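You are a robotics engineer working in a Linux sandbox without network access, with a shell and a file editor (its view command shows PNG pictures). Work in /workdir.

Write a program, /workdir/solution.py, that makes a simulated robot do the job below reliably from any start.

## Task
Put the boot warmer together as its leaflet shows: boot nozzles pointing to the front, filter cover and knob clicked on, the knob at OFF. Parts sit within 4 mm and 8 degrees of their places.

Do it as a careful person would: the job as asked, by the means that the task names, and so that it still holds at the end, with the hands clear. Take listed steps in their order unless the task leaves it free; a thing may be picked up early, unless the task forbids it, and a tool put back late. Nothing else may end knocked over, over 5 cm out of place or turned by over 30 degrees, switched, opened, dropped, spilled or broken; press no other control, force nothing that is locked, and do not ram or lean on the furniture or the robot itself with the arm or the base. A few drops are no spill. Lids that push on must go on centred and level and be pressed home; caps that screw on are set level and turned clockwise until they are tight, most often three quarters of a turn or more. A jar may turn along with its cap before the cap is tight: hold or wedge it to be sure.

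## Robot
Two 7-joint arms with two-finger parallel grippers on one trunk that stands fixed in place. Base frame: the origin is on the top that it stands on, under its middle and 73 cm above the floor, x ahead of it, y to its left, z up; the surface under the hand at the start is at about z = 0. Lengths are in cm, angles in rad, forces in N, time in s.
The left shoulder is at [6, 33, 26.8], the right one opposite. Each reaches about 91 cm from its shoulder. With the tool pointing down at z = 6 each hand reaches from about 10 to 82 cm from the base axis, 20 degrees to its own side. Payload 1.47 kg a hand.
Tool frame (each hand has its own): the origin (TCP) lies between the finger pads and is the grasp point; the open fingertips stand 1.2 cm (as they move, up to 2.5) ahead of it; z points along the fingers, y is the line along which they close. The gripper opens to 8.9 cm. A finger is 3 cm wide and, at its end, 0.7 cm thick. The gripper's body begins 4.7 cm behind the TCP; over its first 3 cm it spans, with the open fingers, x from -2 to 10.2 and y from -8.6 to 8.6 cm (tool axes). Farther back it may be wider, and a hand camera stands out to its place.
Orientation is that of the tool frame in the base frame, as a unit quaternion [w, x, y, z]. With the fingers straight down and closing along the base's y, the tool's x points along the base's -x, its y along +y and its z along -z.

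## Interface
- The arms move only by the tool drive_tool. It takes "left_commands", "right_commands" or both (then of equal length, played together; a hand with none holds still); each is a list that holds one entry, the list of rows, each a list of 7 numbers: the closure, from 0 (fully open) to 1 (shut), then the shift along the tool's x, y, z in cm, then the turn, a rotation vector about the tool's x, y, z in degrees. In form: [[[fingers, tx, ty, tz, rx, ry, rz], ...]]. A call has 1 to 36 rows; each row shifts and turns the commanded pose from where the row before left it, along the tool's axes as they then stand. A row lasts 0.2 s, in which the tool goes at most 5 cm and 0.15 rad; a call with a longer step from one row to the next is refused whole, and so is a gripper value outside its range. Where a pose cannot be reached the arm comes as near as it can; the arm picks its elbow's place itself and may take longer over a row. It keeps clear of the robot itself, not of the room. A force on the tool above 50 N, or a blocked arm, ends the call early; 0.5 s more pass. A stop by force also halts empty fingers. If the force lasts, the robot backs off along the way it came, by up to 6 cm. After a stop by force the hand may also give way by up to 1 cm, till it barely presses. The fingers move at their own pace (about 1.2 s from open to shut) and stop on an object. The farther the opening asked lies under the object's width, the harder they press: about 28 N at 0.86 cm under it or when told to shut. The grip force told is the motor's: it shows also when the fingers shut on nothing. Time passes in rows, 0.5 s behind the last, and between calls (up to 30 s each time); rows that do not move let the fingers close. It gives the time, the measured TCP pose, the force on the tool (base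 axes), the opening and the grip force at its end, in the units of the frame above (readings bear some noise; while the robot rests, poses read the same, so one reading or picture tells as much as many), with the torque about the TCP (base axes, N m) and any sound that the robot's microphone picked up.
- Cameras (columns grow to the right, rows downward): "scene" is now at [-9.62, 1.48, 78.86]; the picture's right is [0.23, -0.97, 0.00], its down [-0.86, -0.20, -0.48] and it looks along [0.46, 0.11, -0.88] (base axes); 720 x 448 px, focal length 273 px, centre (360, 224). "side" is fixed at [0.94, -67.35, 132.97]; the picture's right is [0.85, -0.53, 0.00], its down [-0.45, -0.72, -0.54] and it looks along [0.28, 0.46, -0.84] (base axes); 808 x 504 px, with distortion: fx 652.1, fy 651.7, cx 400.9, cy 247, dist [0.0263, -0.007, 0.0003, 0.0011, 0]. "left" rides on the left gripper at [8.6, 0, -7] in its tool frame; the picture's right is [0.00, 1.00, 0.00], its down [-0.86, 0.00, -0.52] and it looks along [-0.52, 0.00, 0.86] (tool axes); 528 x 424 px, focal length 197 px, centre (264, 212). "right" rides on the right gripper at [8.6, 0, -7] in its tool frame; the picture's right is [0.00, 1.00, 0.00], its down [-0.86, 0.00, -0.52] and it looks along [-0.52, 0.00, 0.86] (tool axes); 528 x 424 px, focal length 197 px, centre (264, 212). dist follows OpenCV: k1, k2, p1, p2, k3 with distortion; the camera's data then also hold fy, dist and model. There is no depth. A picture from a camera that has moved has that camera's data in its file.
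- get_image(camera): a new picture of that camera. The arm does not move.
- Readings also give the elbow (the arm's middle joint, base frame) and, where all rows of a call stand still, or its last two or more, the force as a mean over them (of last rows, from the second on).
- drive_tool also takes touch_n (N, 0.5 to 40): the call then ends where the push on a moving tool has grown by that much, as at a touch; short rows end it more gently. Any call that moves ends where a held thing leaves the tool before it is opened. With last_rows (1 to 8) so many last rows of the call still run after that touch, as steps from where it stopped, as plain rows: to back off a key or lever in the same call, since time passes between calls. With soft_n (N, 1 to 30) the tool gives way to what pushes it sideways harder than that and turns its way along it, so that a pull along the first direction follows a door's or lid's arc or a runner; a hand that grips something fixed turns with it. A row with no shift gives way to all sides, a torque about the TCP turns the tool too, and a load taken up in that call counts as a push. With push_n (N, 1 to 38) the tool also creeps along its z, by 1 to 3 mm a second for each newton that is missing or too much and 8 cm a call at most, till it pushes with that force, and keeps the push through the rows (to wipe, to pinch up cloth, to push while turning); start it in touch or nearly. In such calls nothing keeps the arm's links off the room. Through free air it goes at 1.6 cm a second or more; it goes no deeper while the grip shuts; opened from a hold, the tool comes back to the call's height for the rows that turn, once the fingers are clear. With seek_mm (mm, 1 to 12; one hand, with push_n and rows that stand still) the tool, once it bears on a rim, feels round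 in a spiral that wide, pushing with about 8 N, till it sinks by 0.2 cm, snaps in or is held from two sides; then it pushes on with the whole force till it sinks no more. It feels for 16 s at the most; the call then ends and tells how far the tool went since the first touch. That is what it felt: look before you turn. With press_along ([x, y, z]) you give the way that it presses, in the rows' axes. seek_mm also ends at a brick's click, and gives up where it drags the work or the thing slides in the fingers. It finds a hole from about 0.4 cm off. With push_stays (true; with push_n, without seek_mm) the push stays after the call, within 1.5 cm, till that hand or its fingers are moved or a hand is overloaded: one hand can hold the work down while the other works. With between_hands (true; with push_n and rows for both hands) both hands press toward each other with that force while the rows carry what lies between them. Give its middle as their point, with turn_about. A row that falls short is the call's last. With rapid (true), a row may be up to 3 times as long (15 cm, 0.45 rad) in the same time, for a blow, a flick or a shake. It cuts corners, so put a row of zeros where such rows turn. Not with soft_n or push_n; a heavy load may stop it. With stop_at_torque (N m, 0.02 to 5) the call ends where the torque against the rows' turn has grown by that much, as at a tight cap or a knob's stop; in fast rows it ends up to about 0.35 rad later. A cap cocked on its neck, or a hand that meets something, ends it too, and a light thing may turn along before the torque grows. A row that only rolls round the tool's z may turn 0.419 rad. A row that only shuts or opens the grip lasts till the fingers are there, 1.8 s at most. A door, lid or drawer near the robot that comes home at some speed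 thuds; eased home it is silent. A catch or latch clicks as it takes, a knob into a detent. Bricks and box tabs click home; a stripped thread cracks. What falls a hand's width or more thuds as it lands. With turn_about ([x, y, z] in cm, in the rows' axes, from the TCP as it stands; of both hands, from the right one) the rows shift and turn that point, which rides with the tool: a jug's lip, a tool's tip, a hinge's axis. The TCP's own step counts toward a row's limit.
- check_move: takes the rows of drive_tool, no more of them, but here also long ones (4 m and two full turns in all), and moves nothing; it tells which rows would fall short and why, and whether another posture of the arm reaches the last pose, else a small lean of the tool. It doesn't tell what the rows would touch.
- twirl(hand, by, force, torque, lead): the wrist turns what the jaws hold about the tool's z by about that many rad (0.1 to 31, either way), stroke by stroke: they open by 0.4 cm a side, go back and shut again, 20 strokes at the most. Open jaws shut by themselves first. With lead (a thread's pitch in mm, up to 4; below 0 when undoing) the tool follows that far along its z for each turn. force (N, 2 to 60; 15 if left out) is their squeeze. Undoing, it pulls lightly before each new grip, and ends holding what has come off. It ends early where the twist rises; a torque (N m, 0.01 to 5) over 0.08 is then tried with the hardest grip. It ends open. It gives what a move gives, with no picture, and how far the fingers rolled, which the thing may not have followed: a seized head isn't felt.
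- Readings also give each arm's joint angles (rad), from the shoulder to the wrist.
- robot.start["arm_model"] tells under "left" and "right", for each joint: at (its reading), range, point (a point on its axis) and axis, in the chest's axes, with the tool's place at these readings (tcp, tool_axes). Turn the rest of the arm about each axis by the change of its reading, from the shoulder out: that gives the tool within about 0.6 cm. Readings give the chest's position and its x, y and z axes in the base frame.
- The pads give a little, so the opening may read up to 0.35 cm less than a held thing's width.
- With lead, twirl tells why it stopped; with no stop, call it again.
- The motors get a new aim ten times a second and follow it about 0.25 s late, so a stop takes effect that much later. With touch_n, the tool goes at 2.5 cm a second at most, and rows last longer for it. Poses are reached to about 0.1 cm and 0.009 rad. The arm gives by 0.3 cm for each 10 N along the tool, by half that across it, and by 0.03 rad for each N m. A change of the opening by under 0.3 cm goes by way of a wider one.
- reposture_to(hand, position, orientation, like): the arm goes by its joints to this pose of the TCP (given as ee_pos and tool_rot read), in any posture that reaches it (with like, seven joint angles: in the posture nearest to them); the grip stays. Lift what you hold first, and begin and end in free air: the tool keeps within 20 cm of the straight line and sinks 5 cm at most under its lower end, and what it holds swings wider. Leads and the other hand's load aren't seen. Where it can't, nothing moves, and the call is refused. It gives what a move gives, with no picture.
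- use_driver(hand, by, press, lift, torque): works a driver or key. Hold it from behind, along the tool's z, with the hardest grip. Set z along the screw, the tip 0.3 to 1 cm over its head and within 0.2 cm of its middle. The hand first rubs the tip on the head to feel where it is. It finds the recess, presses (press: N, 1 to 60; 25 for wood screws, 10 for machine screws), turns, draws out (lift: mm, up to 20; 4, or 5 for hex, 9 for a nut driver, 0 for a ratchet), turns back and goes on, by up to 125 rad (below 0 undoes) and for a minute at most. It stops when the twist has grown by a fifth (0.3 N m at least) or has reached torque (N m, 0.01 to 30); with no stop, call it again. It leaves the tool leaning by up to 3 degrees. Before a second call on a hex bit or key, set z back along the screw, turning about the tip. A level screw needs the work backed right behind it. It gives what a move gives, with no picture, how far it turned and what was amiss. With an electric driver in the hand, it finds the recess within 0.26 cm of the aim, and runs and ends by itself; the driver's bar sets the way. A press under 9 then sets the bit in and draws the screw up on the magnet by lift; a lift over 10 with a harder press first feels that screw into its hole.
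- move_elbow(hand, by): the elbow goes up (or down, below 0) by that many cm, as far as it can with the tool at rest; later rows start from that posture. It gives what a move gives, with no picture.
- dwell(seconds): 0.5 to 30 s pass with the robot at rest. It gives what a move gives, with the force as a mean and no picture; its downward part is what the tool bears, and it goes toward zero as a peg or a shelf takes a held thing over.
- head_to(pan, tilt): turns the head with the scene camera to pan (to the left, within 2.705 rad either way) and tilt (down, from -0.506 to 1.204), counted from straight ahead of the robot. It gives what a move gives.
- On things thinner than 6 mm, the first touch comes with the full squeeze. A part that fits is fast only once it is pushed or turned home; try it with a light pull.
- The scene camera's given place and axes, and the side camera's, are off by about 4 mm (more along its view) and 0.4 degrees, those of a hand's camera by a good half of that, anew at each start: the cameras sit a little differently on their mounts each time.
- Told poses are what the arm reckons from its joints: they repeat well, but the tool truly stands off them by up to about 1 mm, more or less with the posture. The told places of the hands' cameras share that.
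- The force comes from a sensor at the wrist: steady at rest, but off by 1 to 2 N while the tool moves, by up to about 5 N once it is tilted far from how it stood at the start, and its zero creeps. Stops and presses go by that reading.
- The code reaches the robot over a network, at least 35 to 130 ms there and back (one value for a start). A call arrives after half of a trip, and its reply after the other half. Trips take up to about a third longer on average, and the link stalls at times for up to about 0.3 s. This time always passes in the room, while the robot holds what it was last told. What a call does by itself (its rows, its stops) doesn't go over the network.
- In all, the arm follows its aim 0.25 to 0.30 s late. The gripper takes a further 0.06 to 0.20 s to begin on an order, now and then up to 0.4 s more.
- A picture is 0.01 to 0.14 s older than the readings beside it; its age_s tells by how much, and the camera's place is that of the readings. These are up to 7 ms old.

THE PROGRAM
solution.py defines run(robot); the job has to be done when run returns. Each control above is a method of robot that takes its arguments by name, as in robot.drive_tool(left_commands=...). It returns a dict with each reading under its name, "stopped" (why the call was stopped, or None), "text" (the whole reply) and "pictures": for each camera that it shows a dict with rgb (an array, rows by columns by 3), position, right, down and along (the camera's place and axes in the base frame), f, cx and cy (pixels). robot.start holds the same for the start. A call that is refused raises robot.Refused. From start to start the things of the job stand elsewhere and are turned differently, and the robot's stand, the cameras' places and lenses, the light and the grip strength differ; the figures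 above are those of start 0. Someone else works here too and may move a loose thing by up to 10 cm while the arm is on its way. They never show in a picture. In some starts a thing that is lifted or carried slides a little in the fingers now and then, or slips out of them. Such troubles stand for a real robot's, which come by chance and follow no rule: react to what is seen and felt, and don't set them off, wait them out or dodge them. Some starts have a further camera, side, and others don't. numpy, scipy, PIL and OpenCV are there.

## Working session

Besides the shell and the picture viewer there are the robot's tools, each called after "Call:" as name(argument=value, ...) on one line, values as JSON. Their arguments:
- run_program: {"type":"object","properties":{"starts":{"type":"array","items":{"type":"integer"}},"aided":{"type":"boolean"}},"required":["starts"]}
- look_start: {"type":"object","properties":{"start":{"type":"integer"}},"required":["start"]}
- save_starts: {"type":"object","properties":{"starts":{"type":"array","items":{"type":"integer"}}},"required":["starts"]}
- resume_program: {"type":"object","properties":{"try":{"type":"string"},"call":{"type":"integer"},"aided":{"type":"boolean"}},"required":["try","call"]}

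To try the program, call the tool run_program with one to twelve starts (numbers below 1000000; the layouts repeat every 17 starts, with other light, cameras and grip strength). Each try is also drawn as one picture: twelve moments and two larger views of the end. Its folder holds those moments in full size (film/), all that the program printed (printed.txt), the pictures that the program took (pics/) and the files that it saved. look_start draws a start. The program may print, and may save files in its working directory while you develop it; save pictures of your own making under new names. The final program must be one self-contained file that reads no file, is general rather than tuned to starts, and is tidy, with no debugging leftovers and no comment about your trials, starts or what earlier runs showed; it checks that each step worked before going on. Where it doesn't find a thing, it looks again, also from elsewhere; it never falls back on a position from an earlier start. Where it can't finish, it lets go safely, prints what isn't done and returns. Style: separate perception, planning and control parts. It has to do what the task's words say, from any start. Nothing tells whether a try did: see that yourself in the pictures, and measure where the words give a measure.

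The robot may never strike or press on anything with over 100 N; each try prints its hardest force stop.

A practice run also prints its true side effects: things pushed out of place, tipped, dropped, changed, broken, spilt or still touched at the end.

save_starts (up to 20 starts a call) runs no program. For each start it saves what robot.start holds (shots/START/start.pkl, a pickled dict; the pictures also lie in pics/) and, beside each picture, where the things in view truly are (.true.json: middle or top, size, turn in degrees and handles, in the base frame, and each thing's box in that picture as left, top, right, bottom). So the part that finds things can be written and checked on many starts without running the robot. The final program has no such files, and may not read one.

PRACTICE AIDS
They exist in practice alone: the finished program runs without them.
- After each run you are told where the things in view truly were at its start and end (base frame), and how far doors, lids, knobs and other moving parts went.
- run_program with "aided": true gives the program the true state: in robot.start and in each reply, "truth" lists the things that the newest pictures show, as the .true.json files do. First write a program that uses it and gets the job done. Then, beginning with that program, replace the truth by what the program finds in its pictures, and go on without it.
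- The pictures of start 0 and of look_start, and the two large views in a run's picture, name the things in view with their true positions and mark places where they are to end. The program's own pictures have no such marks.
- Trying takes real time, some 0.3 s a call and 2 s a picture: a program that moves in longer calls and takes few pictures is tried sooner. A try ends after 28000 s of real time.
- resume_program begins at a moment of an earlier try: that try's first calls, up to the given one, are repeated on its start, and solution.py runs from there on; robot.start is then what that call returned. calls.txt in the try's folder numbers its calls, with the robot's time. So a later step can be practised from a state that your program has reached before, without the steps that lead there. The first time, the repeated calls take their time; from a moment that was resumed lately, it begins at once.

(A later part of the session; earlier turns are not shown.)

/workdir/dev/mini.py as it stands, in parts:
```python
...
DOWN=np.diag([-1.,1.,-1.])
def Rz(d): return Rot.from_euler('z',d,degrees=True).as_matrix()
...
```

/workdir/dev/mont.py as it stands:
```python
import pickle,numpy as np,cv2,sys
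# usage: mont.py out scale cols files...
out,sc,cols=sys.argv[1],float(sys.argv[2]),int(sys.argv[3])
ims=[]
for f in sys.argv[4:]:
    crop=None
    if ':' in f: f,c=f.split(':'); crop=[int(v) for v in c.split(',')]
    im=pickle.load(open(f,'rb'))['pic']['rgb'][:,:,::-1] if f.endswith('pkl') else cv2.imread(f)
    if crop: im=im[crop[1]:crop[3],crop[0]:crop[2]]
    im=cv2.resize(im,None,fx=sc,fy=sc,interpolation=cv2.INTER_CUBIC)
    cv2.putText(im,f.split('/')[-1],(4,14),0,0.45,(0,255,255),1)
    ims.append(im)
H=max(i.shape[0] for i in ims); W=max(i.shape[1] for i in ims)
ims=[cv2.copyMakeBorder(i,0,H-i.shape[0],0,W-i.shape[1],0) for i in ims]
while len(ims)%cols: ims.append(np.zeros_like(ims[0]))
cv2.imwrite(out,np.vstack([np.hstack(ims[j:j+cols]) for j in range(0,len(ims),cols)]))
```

Call:
run_program(starts=[0])

```text
start 0: the program ran to its end; ended at 122 s after 123 calls; force stops 3, the hardest at 76 N; side effects: boots leaflet is still touched; picture: runs/004_start0/film.png
truly, at the start (base frame, cm): boot tube middle [35.2, 55.4, 2.1], turned 162.0 degrees; boot tube middle [46.5, -18.3, 6.6], turned 61.0 degrees; boot tube middle [52.1, 31.8, 6.6], turned -54.0 degrees; boot tube middle [46.8, -32.4, 6.6], turned -164.0 degrees; boot nozzle middle [38.0, 41.0, 4.7], turned -90.0 degrees; glove tube middle [34.1, 28.6, 6.0], turned 112.0 degrees; glove paddle middle [32.8, 21.3, 6.0], turned -61.0 degrees; boot nozzle middle [38.0, -37.0, 4.7], turned -90.0 degrees; glove tube middle [57.8, -22.5, 4.8], turned 78.0 degrees; glove paddle middle [64.7, -36.8, 1.3], turned -103.0 degrees; air filter middle [27.4, 36.5, 3.7], turned -90.0 degrees; drip trough middle [22.5, -26.5, 2.4], turned -34.0 degrees; filter cover middle [27.4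, 25.0, 2.3], turned -90.0 degrees; timer knob middle [26.7, -39.2, 2.2], turned -65.0 degrees; boot warmer base middle [34.4, 2.0, 5.3], turned -90.0 degrees; boot warmer board middle [37.9, 2.0, 1.4], turned -90.0 degrees
truly, at the end (base frame, cm): boot tube middle [35.2, 55.4, 2.1], turned 162.0 degrees; boot tube middle [46.5, -18.3, 6.6], turned 61.0 degrees; boot tube middle [52.1, 31.8, 6.6], turned -54.0 degrees; boot tube middle [46.8, -32.4, 6.6], turned -164.0 degrees; boot nozzle middle [38.0, 41.0, 4.7], turned -90.0 degrees; glove tube middle [32.2, 34.7, 2.7], turned 104.0 degrees; glove paddle middle [32.8, 21.3, 6.0], turned -61.0 degrees; boot nozzle middle [38.0, -37.0, 4.7], turned -90.0 degrees; glove tube middle [59.4, -47.9, 1.5], turned 101.0 degrees; glove paddle middle [64.7, -42.6, 1.3], turned -93.0 degrees; air filter middle [27.4, 36.5, 3.7], turned -90.0 degrees; drip trough middle [22.5, -26.5, 2.4], turned -34.0 degrees; filter cover middle [27.4, 25.0, 2.3], turned -90.0 degrees; timer knob middle [26.7, -39.2, 2.2], turned -65.0 degrees; boot warmer leaflet middle [65.4, -18.5, 13.3], turned -90.0 degrees
.1, -0.3, -0.1] t 97.6
right go [ 31.1 -26.5  19. ] err [ 0.   -0.03 -0.07] [-0.46  0.11  0.  ] F [-0.3, -0.1, -0.3] t 99.2
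right go [ 31.1 -26.5  13.4] err [-0.03  0.11  0.02] [0.11 0.23 0.11] F [-0.2, -0.1, -0.2] t 100.2
right go [ 31.07 -26.39  19.  ] err [-0.02 -0.04 -0.03] [ 0.11 -0.23 -0.  ] F [0.0, -0.4, -0.4] t 101.3
right go [ 55.1 -18.3  19. ] err [ 0.05 -0.03  0.06] [0.11 0.23 0.11] F [-0.2, -0.5, 0.0] t 103.1
right go [ 55.1 -18.3  16. ] err [0.   0.05 0.08] [ 0.23 -0.46 -0.34] F [-0.4, -0.7, 0.1] t 104.0
right go [ 55.1  -18.25  19.  ] err [-0.01 -0.08 -0.04] [-0.   -0.    0.11] F [0.1, -0.5, 0.0] t 104.9
right go [ 50.7 -18.3  19. ] err [-0.   -0.02  0.02] [-0.14  0.18  0.21] F [-0.4, -0.4, 0.0] t 105.9
right go [ 50.7  -18.3   18.15] err [-0.    0.01 -0.06] [-0.07  0.07 -0.36] F [0.1, -0.2, -0.2] t 106.8
right go [ 50.7  -18.29  19.  ] err [-0.03  0.    0.01] [ 0.11 -0.    0.01] F [-0.3, -0.2, -0.2] t 107.7
right go [ 46.6 -37.   19. ] err [0.06 0.05 0.03] [-0.11 -0.11  0.46] F [-0.4, -0.1, -0.3] t 109.2
right go [ 46.6 -37.   13. ] err [ 0.06 -0.03 -0.03] [-0.34  0.11 -0.11] F [-0.1, -0.3, -0.1] t 110.2
right go [ 46.66 -37.03  19.  ] err [-0.04 -0.06  0.01] [ 0.57 -0.12 -0.11] F [-0.2, -0.6, -0.4] t 111.5
right go [ 38.   -38.27  19.  ] err [4.19 0.72 0.1 ] [ -9.68   9.95 -44.11] F [-0.1, -0.4, -0.4] t 113.5
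right go [ 38.   -38.27  14.31] err [4.2  0.79 4.79] [ -9.88  10.04 -43.73] F [-0.2, -0.3, -0.2] t 114.3
right go [ 42.2  -37.48  19.  ] err [-0.02  0.    0.02] [0. 0. 0.] F [-0.3, -0.4, -0.3] t 115.2
STOP stopped in row 7 (right hand): the force on the tool passed its limit at 50 N (the readings are from after the stop); the commanded pose is now the measured one
right go [ 73.3 -36.8  19. ] err [-5.57 -0.05  1.08] [ 2.87 -1.84  8.49] F [-1.8, -1.6, 1.6] t 117.2
STOP stopped in row 2 (right hand): the force on the tool passed its limit at 76 N (the readings are from after the stop); the commanded pose is now the measured one
right go [ 73.3 -36.8   9.3] err [-5.52  0.76 10.39] [ 4.01 -1.49  9.98] F [-2.2, -1.5, 2.3] t 118.2
right go [ 67.78 -36.04  19.  ] err [0.   0.22 0.6 ] [ 0.05 -0.56 -0.36] F [-5.9, 0.5, 10.4] t 119.1
right go [ 65.02 -35.92  19.  ] err [ 1.91 -0.17 -0.2 ] [ -4.24   8.74 -41.45] F [-2.0, -1.1, 2.3] t 120.3
right go [ 65.02 -35.92   9.87] err [ 1.89 -0.17  8.92] [ -4.23   8.76 -41.59] F [-1.9, -0.9, 2.4] t 121.2
right go [ 66.91 -36.09  25.  ] err [ 0.   -0.06 -4.21] [-0.12 -0.03  0.11] F [-1.1, 0.2, 2.4] t 122.0
```

```bash
cd /workdir; R=runs/004_start0; head -30 $R/printed.txt; python3 - <<'E'
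import pickle,cv2,numpy as np
ims=[cv2.resize(pickle.load(open(f'runs/004_start0/leaf{i}.pkl','rb'))['pic']['rgb'][250::-1,::-1,::-1],None,fx=1.6,fy=1.6,interpolation=cv2.INTER_CUBIC) for i in range(6)]
cv2.imwrite('pics/a.png',np.vstack([np.hstack(ims[j:j+2]) for j in (0,2,4)]))
E
```

```text
right go [ 35 -38  36] err [-0.01 -0.05  0.07] [ 0.11 -0.11  0.  ] F [-0.2, -0.1, 0.0] t 2.0
left go [70.65  7.   27.12] err [0.07 0.1  0.45] [ 0.15 -0.24  0.28] F [-1.4, 3.6, 6.0] t 4.3
left go [70.65 -3.   27.12] err [-0.06  0.03  0.23] [ 0.19 -0.35  0.17] F [-1.2, 4.5, 6.9] t 5.6
left go [ 70.65 -11.    27.12] err [-0.12 -0.11 -0.04] [ 0.32  0.01 -0.26] F [-1.1, 4.6, 6.2] t 6.8
left go [70.65 15.   27.12] err [-0.01 -0.08 -0.87] [-0.96  0.59 -0.4 ] F [-0.7, 2.0, 1.4] t 8.7
STOP stopped in row 7 (left hand): the force on the tool passed its limit at 50 N (the readings are from after the stop); the commanded pose is now the measured one
left go [ 62.22 -10.    13.87] err [3.35 8.51 6.67] [-1.92 -5.16 -0.89] F [-1.3, 1.6, 2.8] t 10.6
left go [62.22  2.   13.87] err [-0.15 -0.5   0.63] [-1.18 -0.29 -0.5 ] F [-6.5, -1.6, 9.9] t 11.9
left go [40  0 25] err [ 0.35 -0.   -0.53] [1.6  0.57 0.92] F [0.1, -0.3, 0.4] t 13.8
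left go [42.25 -3.   12.61] err [-0.08 -0.01 -0.06] [-0.23  0.21  0.02] F [-0.2, -0.7, -0.3] t 15.2
left go [37.66 -3.   14.61] err [-0.   -0.02  0.05] [ 0.03 -0.06 -0.23] F [0.3, 0.6, 0.3] t 16.7
left go [36.71 -5.04 14.61] err [0.04 0.03 0.04] [-0.08  0.08  0.11] F [0.4, 0.2, -0.1] t 20.6
left go [36.71 -0.96 14.61] err [-0.04 -0.04 -0.12] [ 0.12 -0.04  0.03] F [0.4, 0.9, 0.2] t 23.9
left go [35.   -5.66 14.61] err [0.02 0.03 0.06] [-0.11 -0.14  0.18] F [-0.4, -0.5, -0.2] t 28.7
left go [42.25  7.   12.11] err [ 0.08  0.05 -0.01] [0.12 0.21 0.1 ] F [0.0, -0.6, -0.1] t 31.8
left go [37.66  7.   14.11] err [-0.01 -0.03  0.01] [-0.08 -0.17 -0.24] F [0.3, 1.0, 0.1] t 33.3
left go [35.46  4.38 14.11] err [-0.07 -0.02 -0.02] [ 0.23  0.07 -0.27] F [-0.5, -0.3, -0.2] t 36.1
left go [48.25  7.   12.11] err [0.01 0.02 0.04] [0.13 0.21 0.22] F [-0.3, -1.2, 0.0] t 39.0
left go [44.89  7.   13.11] err [-0.02  0.1  -0.01] [-0.24 -0.16  0.22] F [-0.2, 0.6, 0.1] t 40.0
left go [43.25 15.   13.11] err [-0.   -0.09  0.06] [-0.22 -0.24  0.13] F [-0.1, -0.8, -0.1] t 41.1
left go [35 30 35] err [ 0.14 -0.06  0.02] [ 0.11  0.   -0.23] F [0.0, 0.0, -0.2] t 43.4
left go [35.14 29.94 19.  ] err [-0.13 -0.03  0.04] [0.23 0.23 0.  ] F [-0.1, -0.1, 0.2] t 45.0
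left go [36. 25. 19.] err [0.11 0.03 0.04] [ 0.    0.23 -0.11] F [-0.1, 0.0, 0.0] t 46.0
left go [36.  25.   9.3] err [ 0.29 -0.08  0.79] [ 1.03 -0.23 -0.23] F [2.3, -1.0, 16.5] t 47.2
left go [36.29 24.92 19.  ] err [-0.3   0.28 -0.84] [-1.03 -0.11  0.11] F [-0.1, 0.2, -0.2] t 48.4
left go [27.59 25.   19.  ] err [ 0.03  0.   -0.04] [ 0.03 -0.28  0.47] F [0.4, 1.1, -0.1] t 49.6
left go [27.59 25.   10.92] err [-0.   -0.02  6.06] [-0.11 -0.04 -0.02] F [0.3, 1.2, 0.3] t 50.4
left go [27.59 24.98 19.  ] err [-0.06 -0.02  0.07] [ 0.13 -0.11 -0.09] F [0.3, 1.2, 0.1] t 51.5
left go [36.  36.5 19. ] err [ 0.01  0.06 -0.12] [-0.23  0.69  0.11] F [-0.2, -0.1, -0.2] t 53.0
left go [36.  36.5 11. ] err [0.06 0.01 0.03] [ 0.23 -0.11  0.11] F [0.2, 0.0, -0.2] t 54.0
```

View /workdir/pics/a.png

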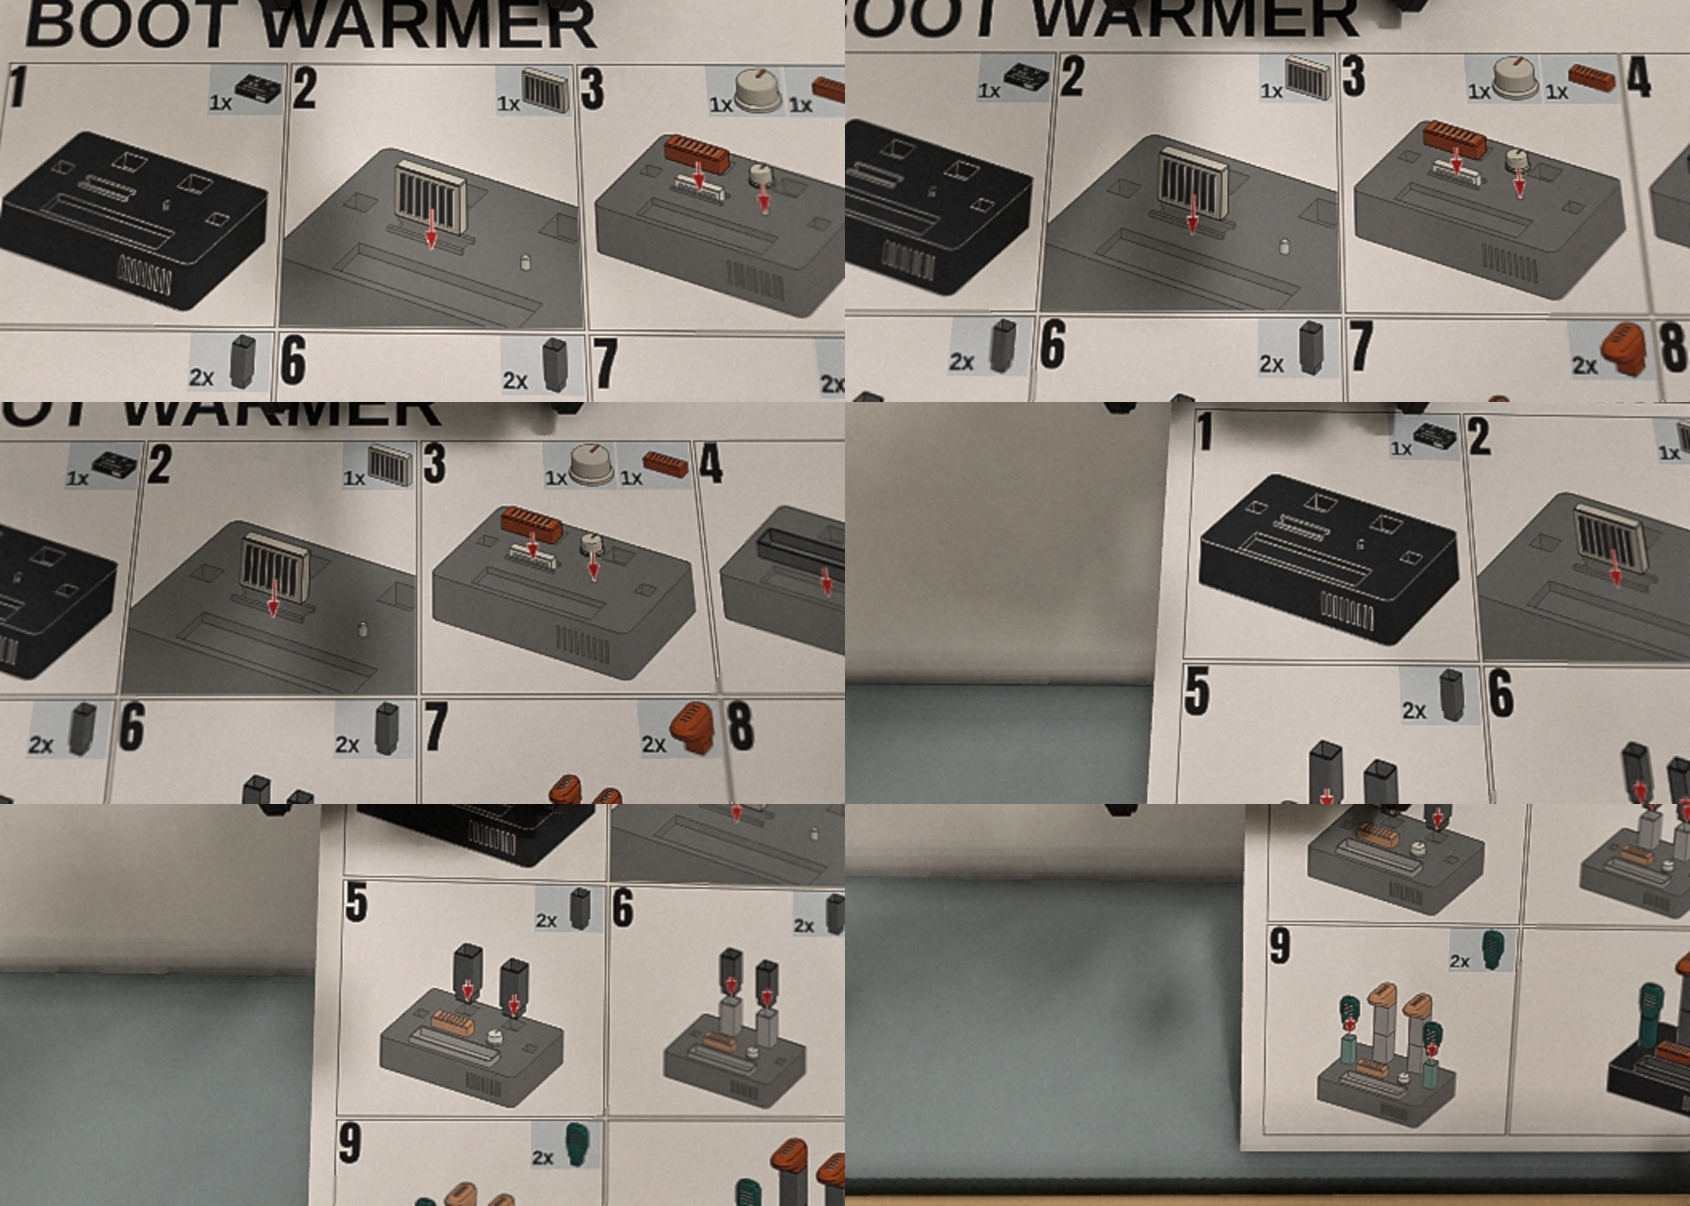

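View /workdir/runs/004_start0/film.png

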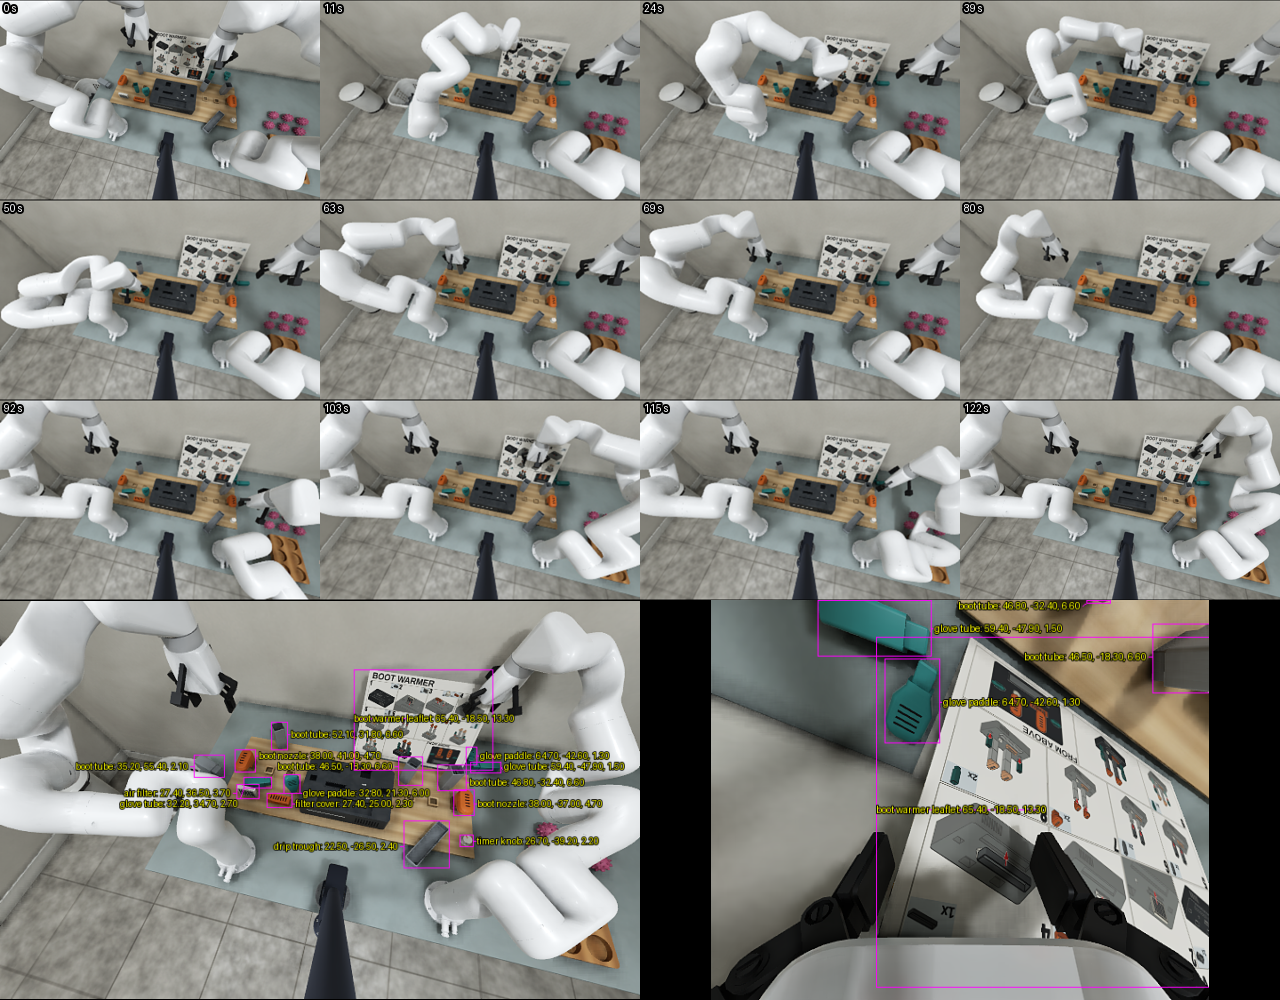

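```bash
cd /workdir; R=runs/004_start0; python3 dev/mont.py pics/a.png 1.0 3 $(for i in 0 1 2 3 4 5 6 7 8 9 10; do echo $R/base$i.pkl:0,0,528,260; done); python3 dev/mont.py pics/b.png 1.4 4 $(for i in 0 1 2 3 4 5 6 7 8 9 10; do echo $R/l$i.pkl:130,0,400,240; done) $(for i in 0 1 2 3 4 5 6 7 ; do echo $R/r$i.pkl:130,0,400,240; done)
```

```text
(no output)
```

View /workdir/pics/a.png

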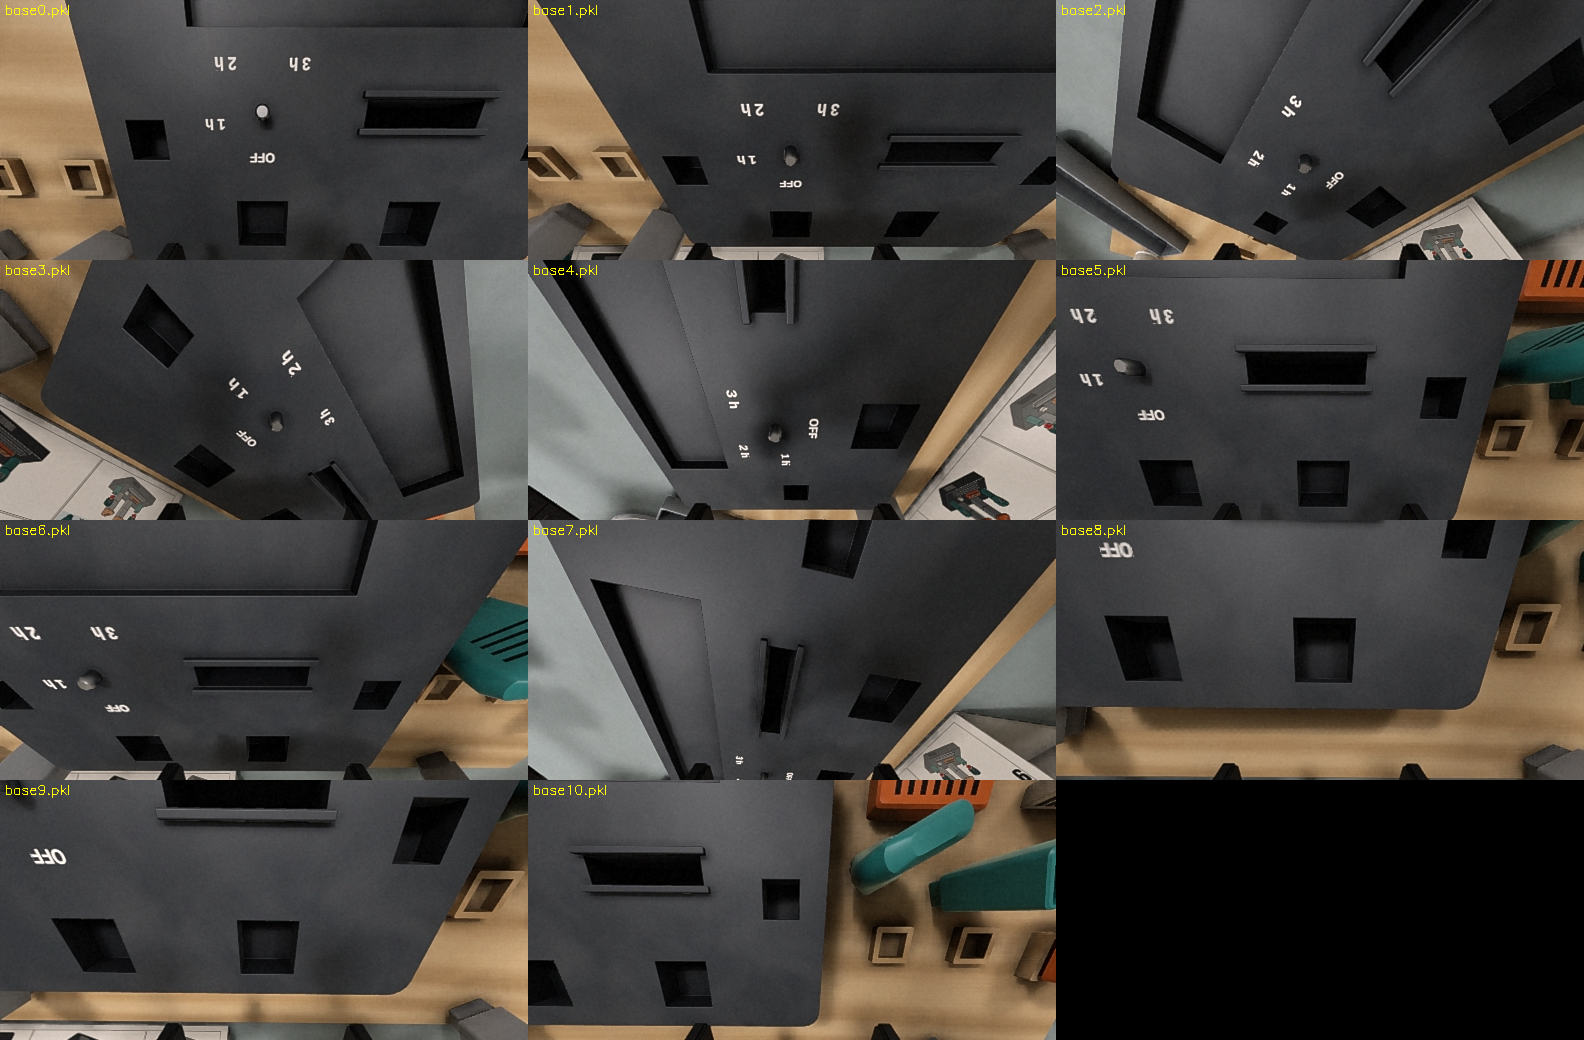

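View /workdir/pics/b.png

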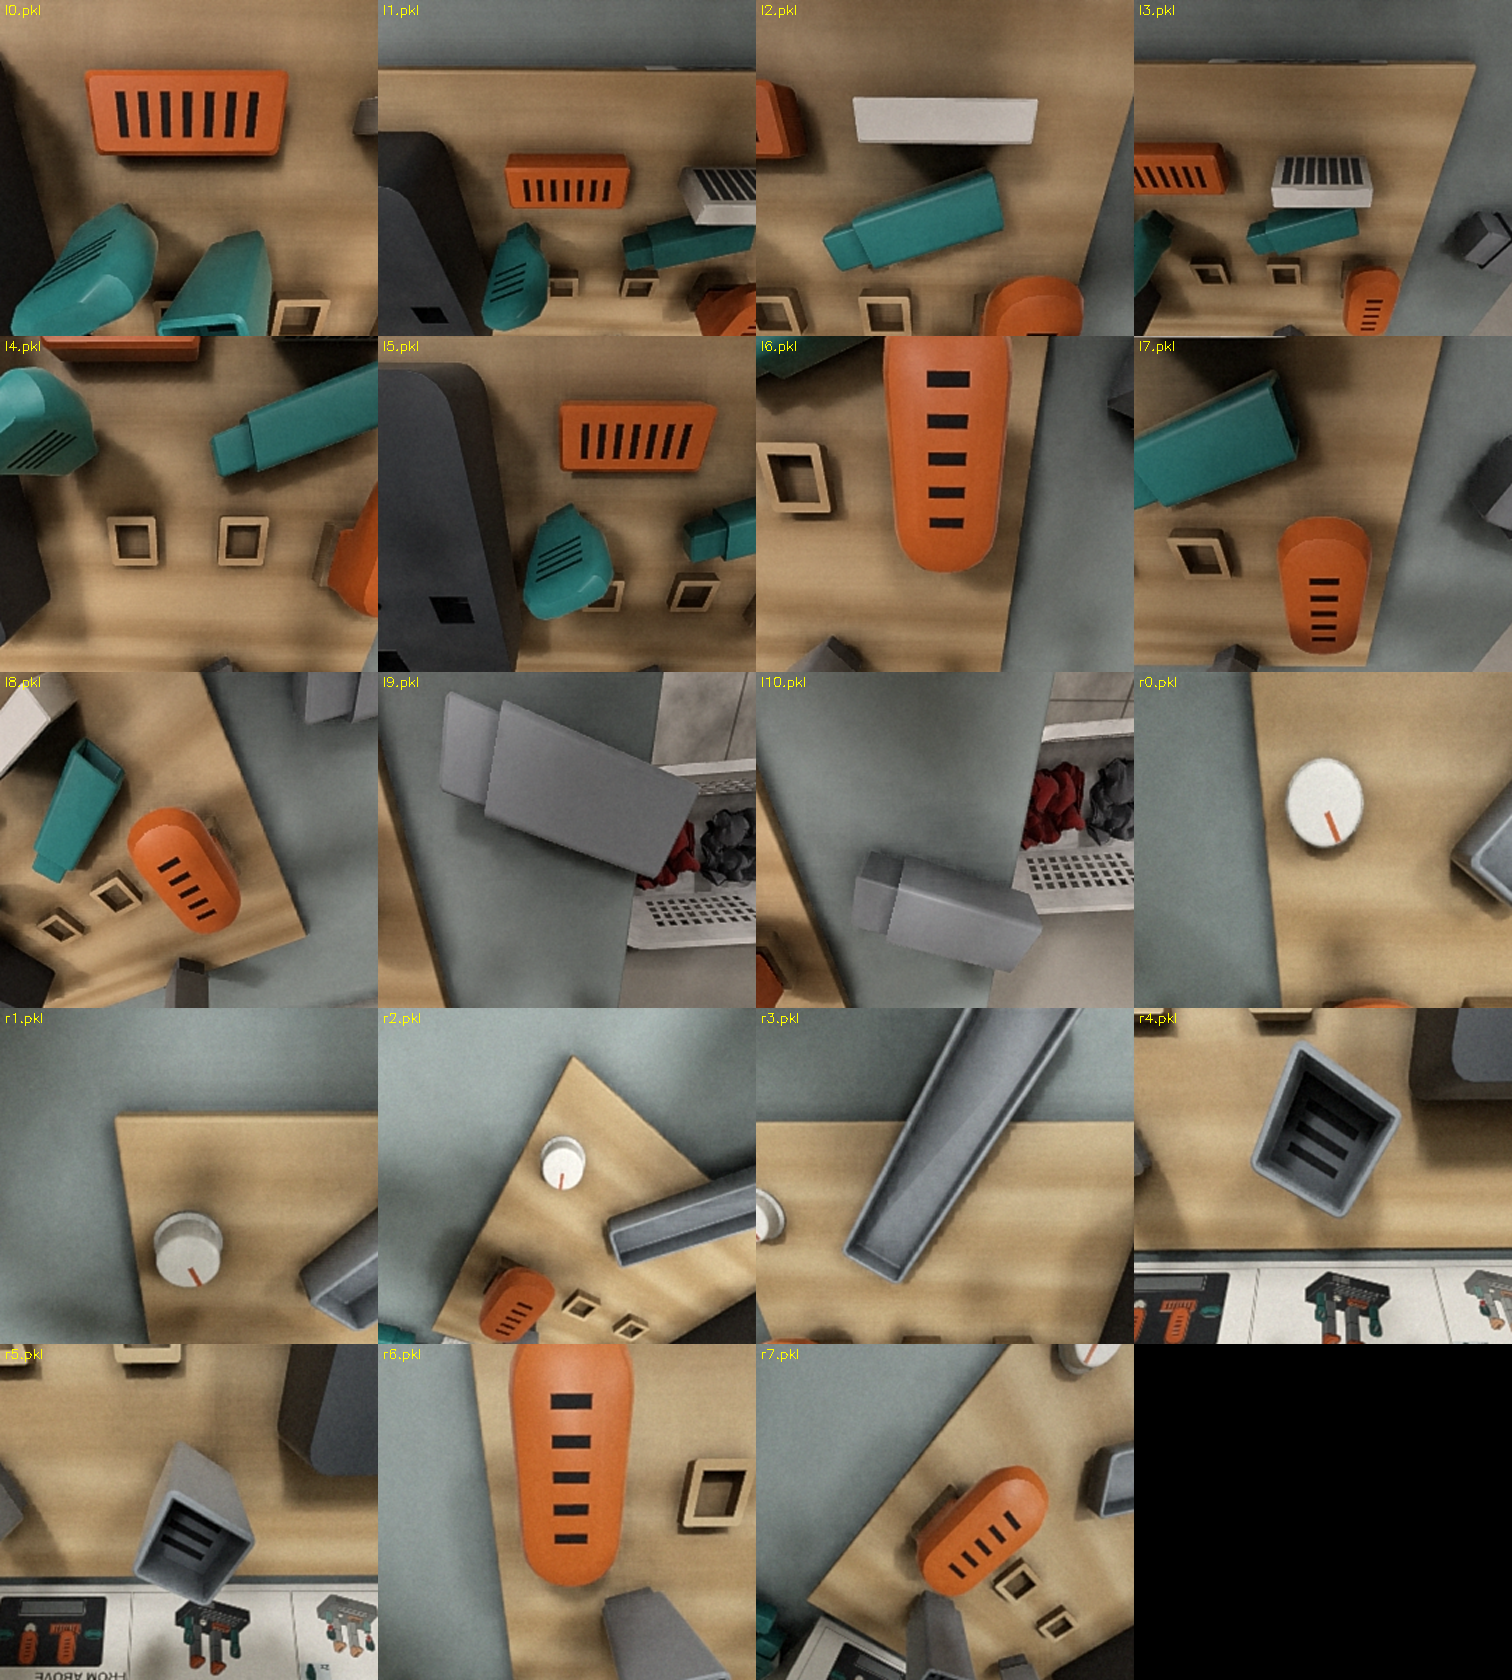

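```bash
cd /workdir; python3 dev/mont.py pics/a.png 0.75 3 shots/7/pics/000_scene.png shots/8/pics/000_scene.png shots/9/pics/000_scene.png shots/12/pics/000_scene.png shots/13/pics/000_scene.png shots/15/pics/000_scene.png shots/15/pics/000_side.png shots/8/pics/000_side.png shots/12/pics/000_side.png shots/16/pics/000_scene.png shots/6/pics/000_scene.png shots/13/pics/000_side.png
```

```text
(no output)
```

View /workdir/pics/a.png

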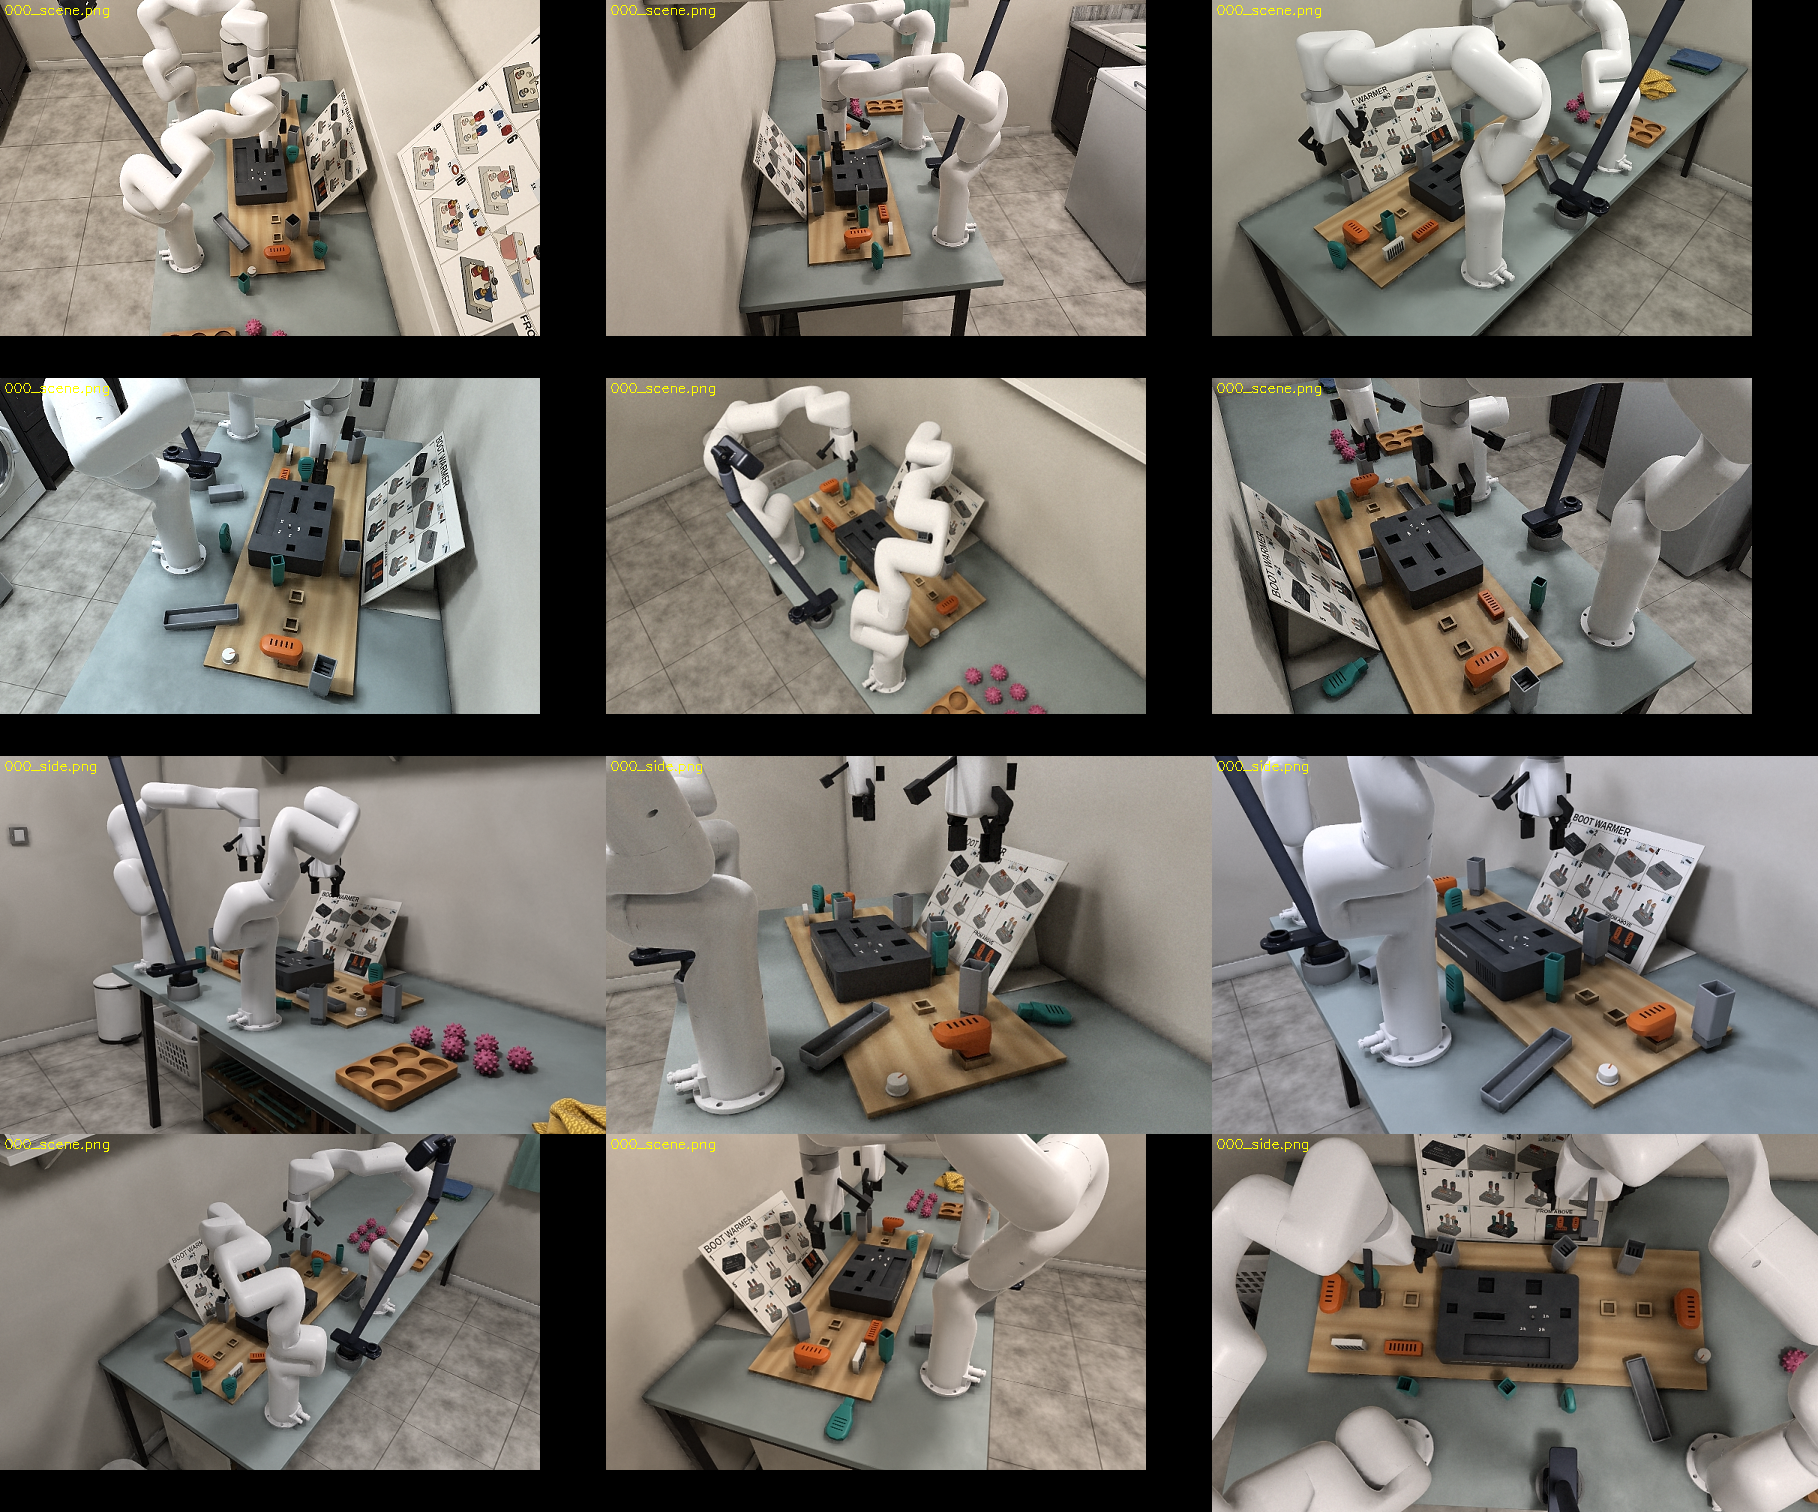

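```bash
cd /workdir; cat > dev/kin.py <<'E'
class Kin:
    def __init__(s,m,chest):
        s.q0=np.array(m['at']); r=np.array(m['range']); s.lo,s.hi=r[:,0],r[:,1]
        s.pt=np.array(m['point'])+chest; s.ax=np.array(m['axis']); s.ax/=np.linalg.norm(s.ax,axis=1)[:,None]
        s.tcp=np.array(m['tcp'])+chest; s.R0=Rot.from_matrix(np.array(m['tool_axes']).T).as_matrix()
    def fk(s,q):
        R=np.eye(3); t=np.zeros(3); P=[];A=[]
        for i in range(7):
            P.append(R@s.pt[i]+t); A.append(R@s.ax[i])
            Ri=Rot.from_rotvec(s.ax[i]*(q[i]-s.q0[i])).as_matrix()
            t=t+R@(s.pt[i]-Ri@s.pt[i]); R=R@Ri
        return R@s.tcp+t,R@s.R0,np.array(P),np.array(A)
    def ik(s,p,R,q,it=150,w=np.array([0,0,1.,0,0,0,0])):
        q=np.array(q,float)
        for k in range(it):
            t,Q,P,A=s.fk(q)
            e=np.r_[(p-t)/30,Rot.from_matrix(R@Q.T).as_rotvec()]
            J=np.vstack([np.cross(A,t-P).T/30,A.T])
            Jp=J.T@np.linalg.inv(J@J.T+1e-3*np.eye(6))
            d=Jp@e+((np.eye(7)-Jp@J)@(-0.3*w*q) if k<it-20 else 0)
            q=np.clip(q+d*min(1,0.3/(np.abs(d).max()+1e-9)),s.lo+0.05,s.hi-0.05)
        return q,np.linalg.norm(e)
    def best(s,p,R):
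        out=[]
        h=np.arctan2(p[1]-s.pt[0][1],p[0]-s.pt[0][0])*s.ax[0][2]
        for q7 in (-2,0,2):
          for q5 in (0,1.5,-1.5):
            q,e=s.ik(np.array(p,float),R,[h,0,0,1.3,q5,1.3,q7],60)
            if e<3e-3: out.append((abs(q[2])+0.3*abs(q[4])+0.1*abs(q[6]),list(q)))
        return np.array(min(out)[1]) if out else None
E
cat dev/mini.py dev/kin.py > /tmp/t.py; cat >> /tmp/t.py <<'E'
np.set_printoptions(precision=3,suppress=True,linewidth=150)
s=pickle.load(open('shots/0/start.pkl','rb'))
for h in('left','right'):
    K=Kin(s['arm_model'][h],np.array(s['chest position']))
    t,R,P,A=K.fk(np.zeros(7)); print(h,'zero',t,R.round(2).tolist()); print(P); print(A.round(2).tolist())
    for i in (3,9):
        s2=pickle.load(open(f'shots/{i}/start.pkl','rb')); print(K.fk(s2[h+'_joint angles'])[0],s2[h+'_ee_pos'],s2[h+'_joint angles'],s2[h+'_elbow'])
    for yaw in (0,90,180,270):
        print(yaw,K.best([40,0,20],Rz(yaw)@DOWN))
E
python3 /tmp/t.py
```

```text
left zero [ -4.099  33.006 115.023] [[-1.0, -0.0, -0.0], [0.0, -1.0, -0.0], [-0.0, -0.0, 1.0]]
[[  6.01   33.01   26.8  ]
 [  6.01   33.01   26.8  ]
 [  6.018  33.013  56.1  ]
 [ 11.261  33.01   56.097]
 [  3.508  33.009  90.347]
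 [  3.508  33.009  90.347]
 [ -4.096  33.014 100.043]]
[[0.0, 0.0, -1.0], [0.0, 1.0, 0.0], [-0.0, 0.0, -1.0], [0.0, 1.0, 0.0], [-0.0, -0.0, -1.0], [-0.0, 1.0, 0.0], [0.0, 0.0, -1.0]]
[30.995 23.939 38.87 ] [30.99, 23.97, 38.81] [0.89, -0.742, -0.314, 2.161, -0.211, 1.693, -2.513] [-2.89, 46.5, 51.82]
[36.012 51.423 35.822] [36.03, 51.32, 35.75] [-0.88, -0.44, 0.253, 2.077, 0.106, 1.491, 2.484] [1.99, 26.11, 55.51]
0 [ 0.771  0.043 -0.     2.075  0.     1.024 -2.371]
90 [ 0.771  0.042 -0.     2.075  0.     1.024 -0.8  ]
180 [0.771 0.042 0.    2.075 0.    1.024 0.771]
270 [0.771 0.042 0.    2.075 0.    1.024 2.342]
right zero [ -4.092 -32.996 115.026] [[-1.0, 0.0, -0.0], [-0.0, -1.0, 0.0], [-0.0, 0.0, 1.0]]
[[  6.01  -32.99   26.8  ]
 [  6.01  -32.99   26.8  ]
 [  6.011 -32.99   56.1  ]
 [ 11.259 -32.989  56.103]
 [  3.509 -32.994  90.355]
 [  3.509 -32.994  90.355]
 [ -4.091 -32.992 100.046]]
[[0.0, 0.0, 1.0], [0.0, 1.0, 0.0], [0.0, -0.0, 1.0], [-0.0, 1.0, -0.0], [-0.0, 0.0, 1.0], [-0.0, 1.0, -0.0], [-0.0, 0.0, 1.0]]
[ 43.361 -32.976  35.714] [43.33, -33.03, 35.71] [-1.07, -0.56, 0.782, 2.002, 0.384, 1.56, 2.766] [3.29, -20.42, 53.59]
[ 66.524 -33.053  21.636] [66.53, -33.01, 21.61] [-0.7, 0.71, 1.028, 1.408, -0.607, 1.36, -2.796] [25.09, -43.19, 47.2]
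0 [ 0.77   0.042 -0.     2.075 -0.     1.024 -2.371]
90 [ 0.77   0.042  0.     2.075 -0.     1.024  2.341]
180 [ 0.771  0.042  0.     2.075 -0.     1.024  0.771]
270 [ 0.771  0.042 -0.     2.075 -0.     1.024 -0.8  ]
```

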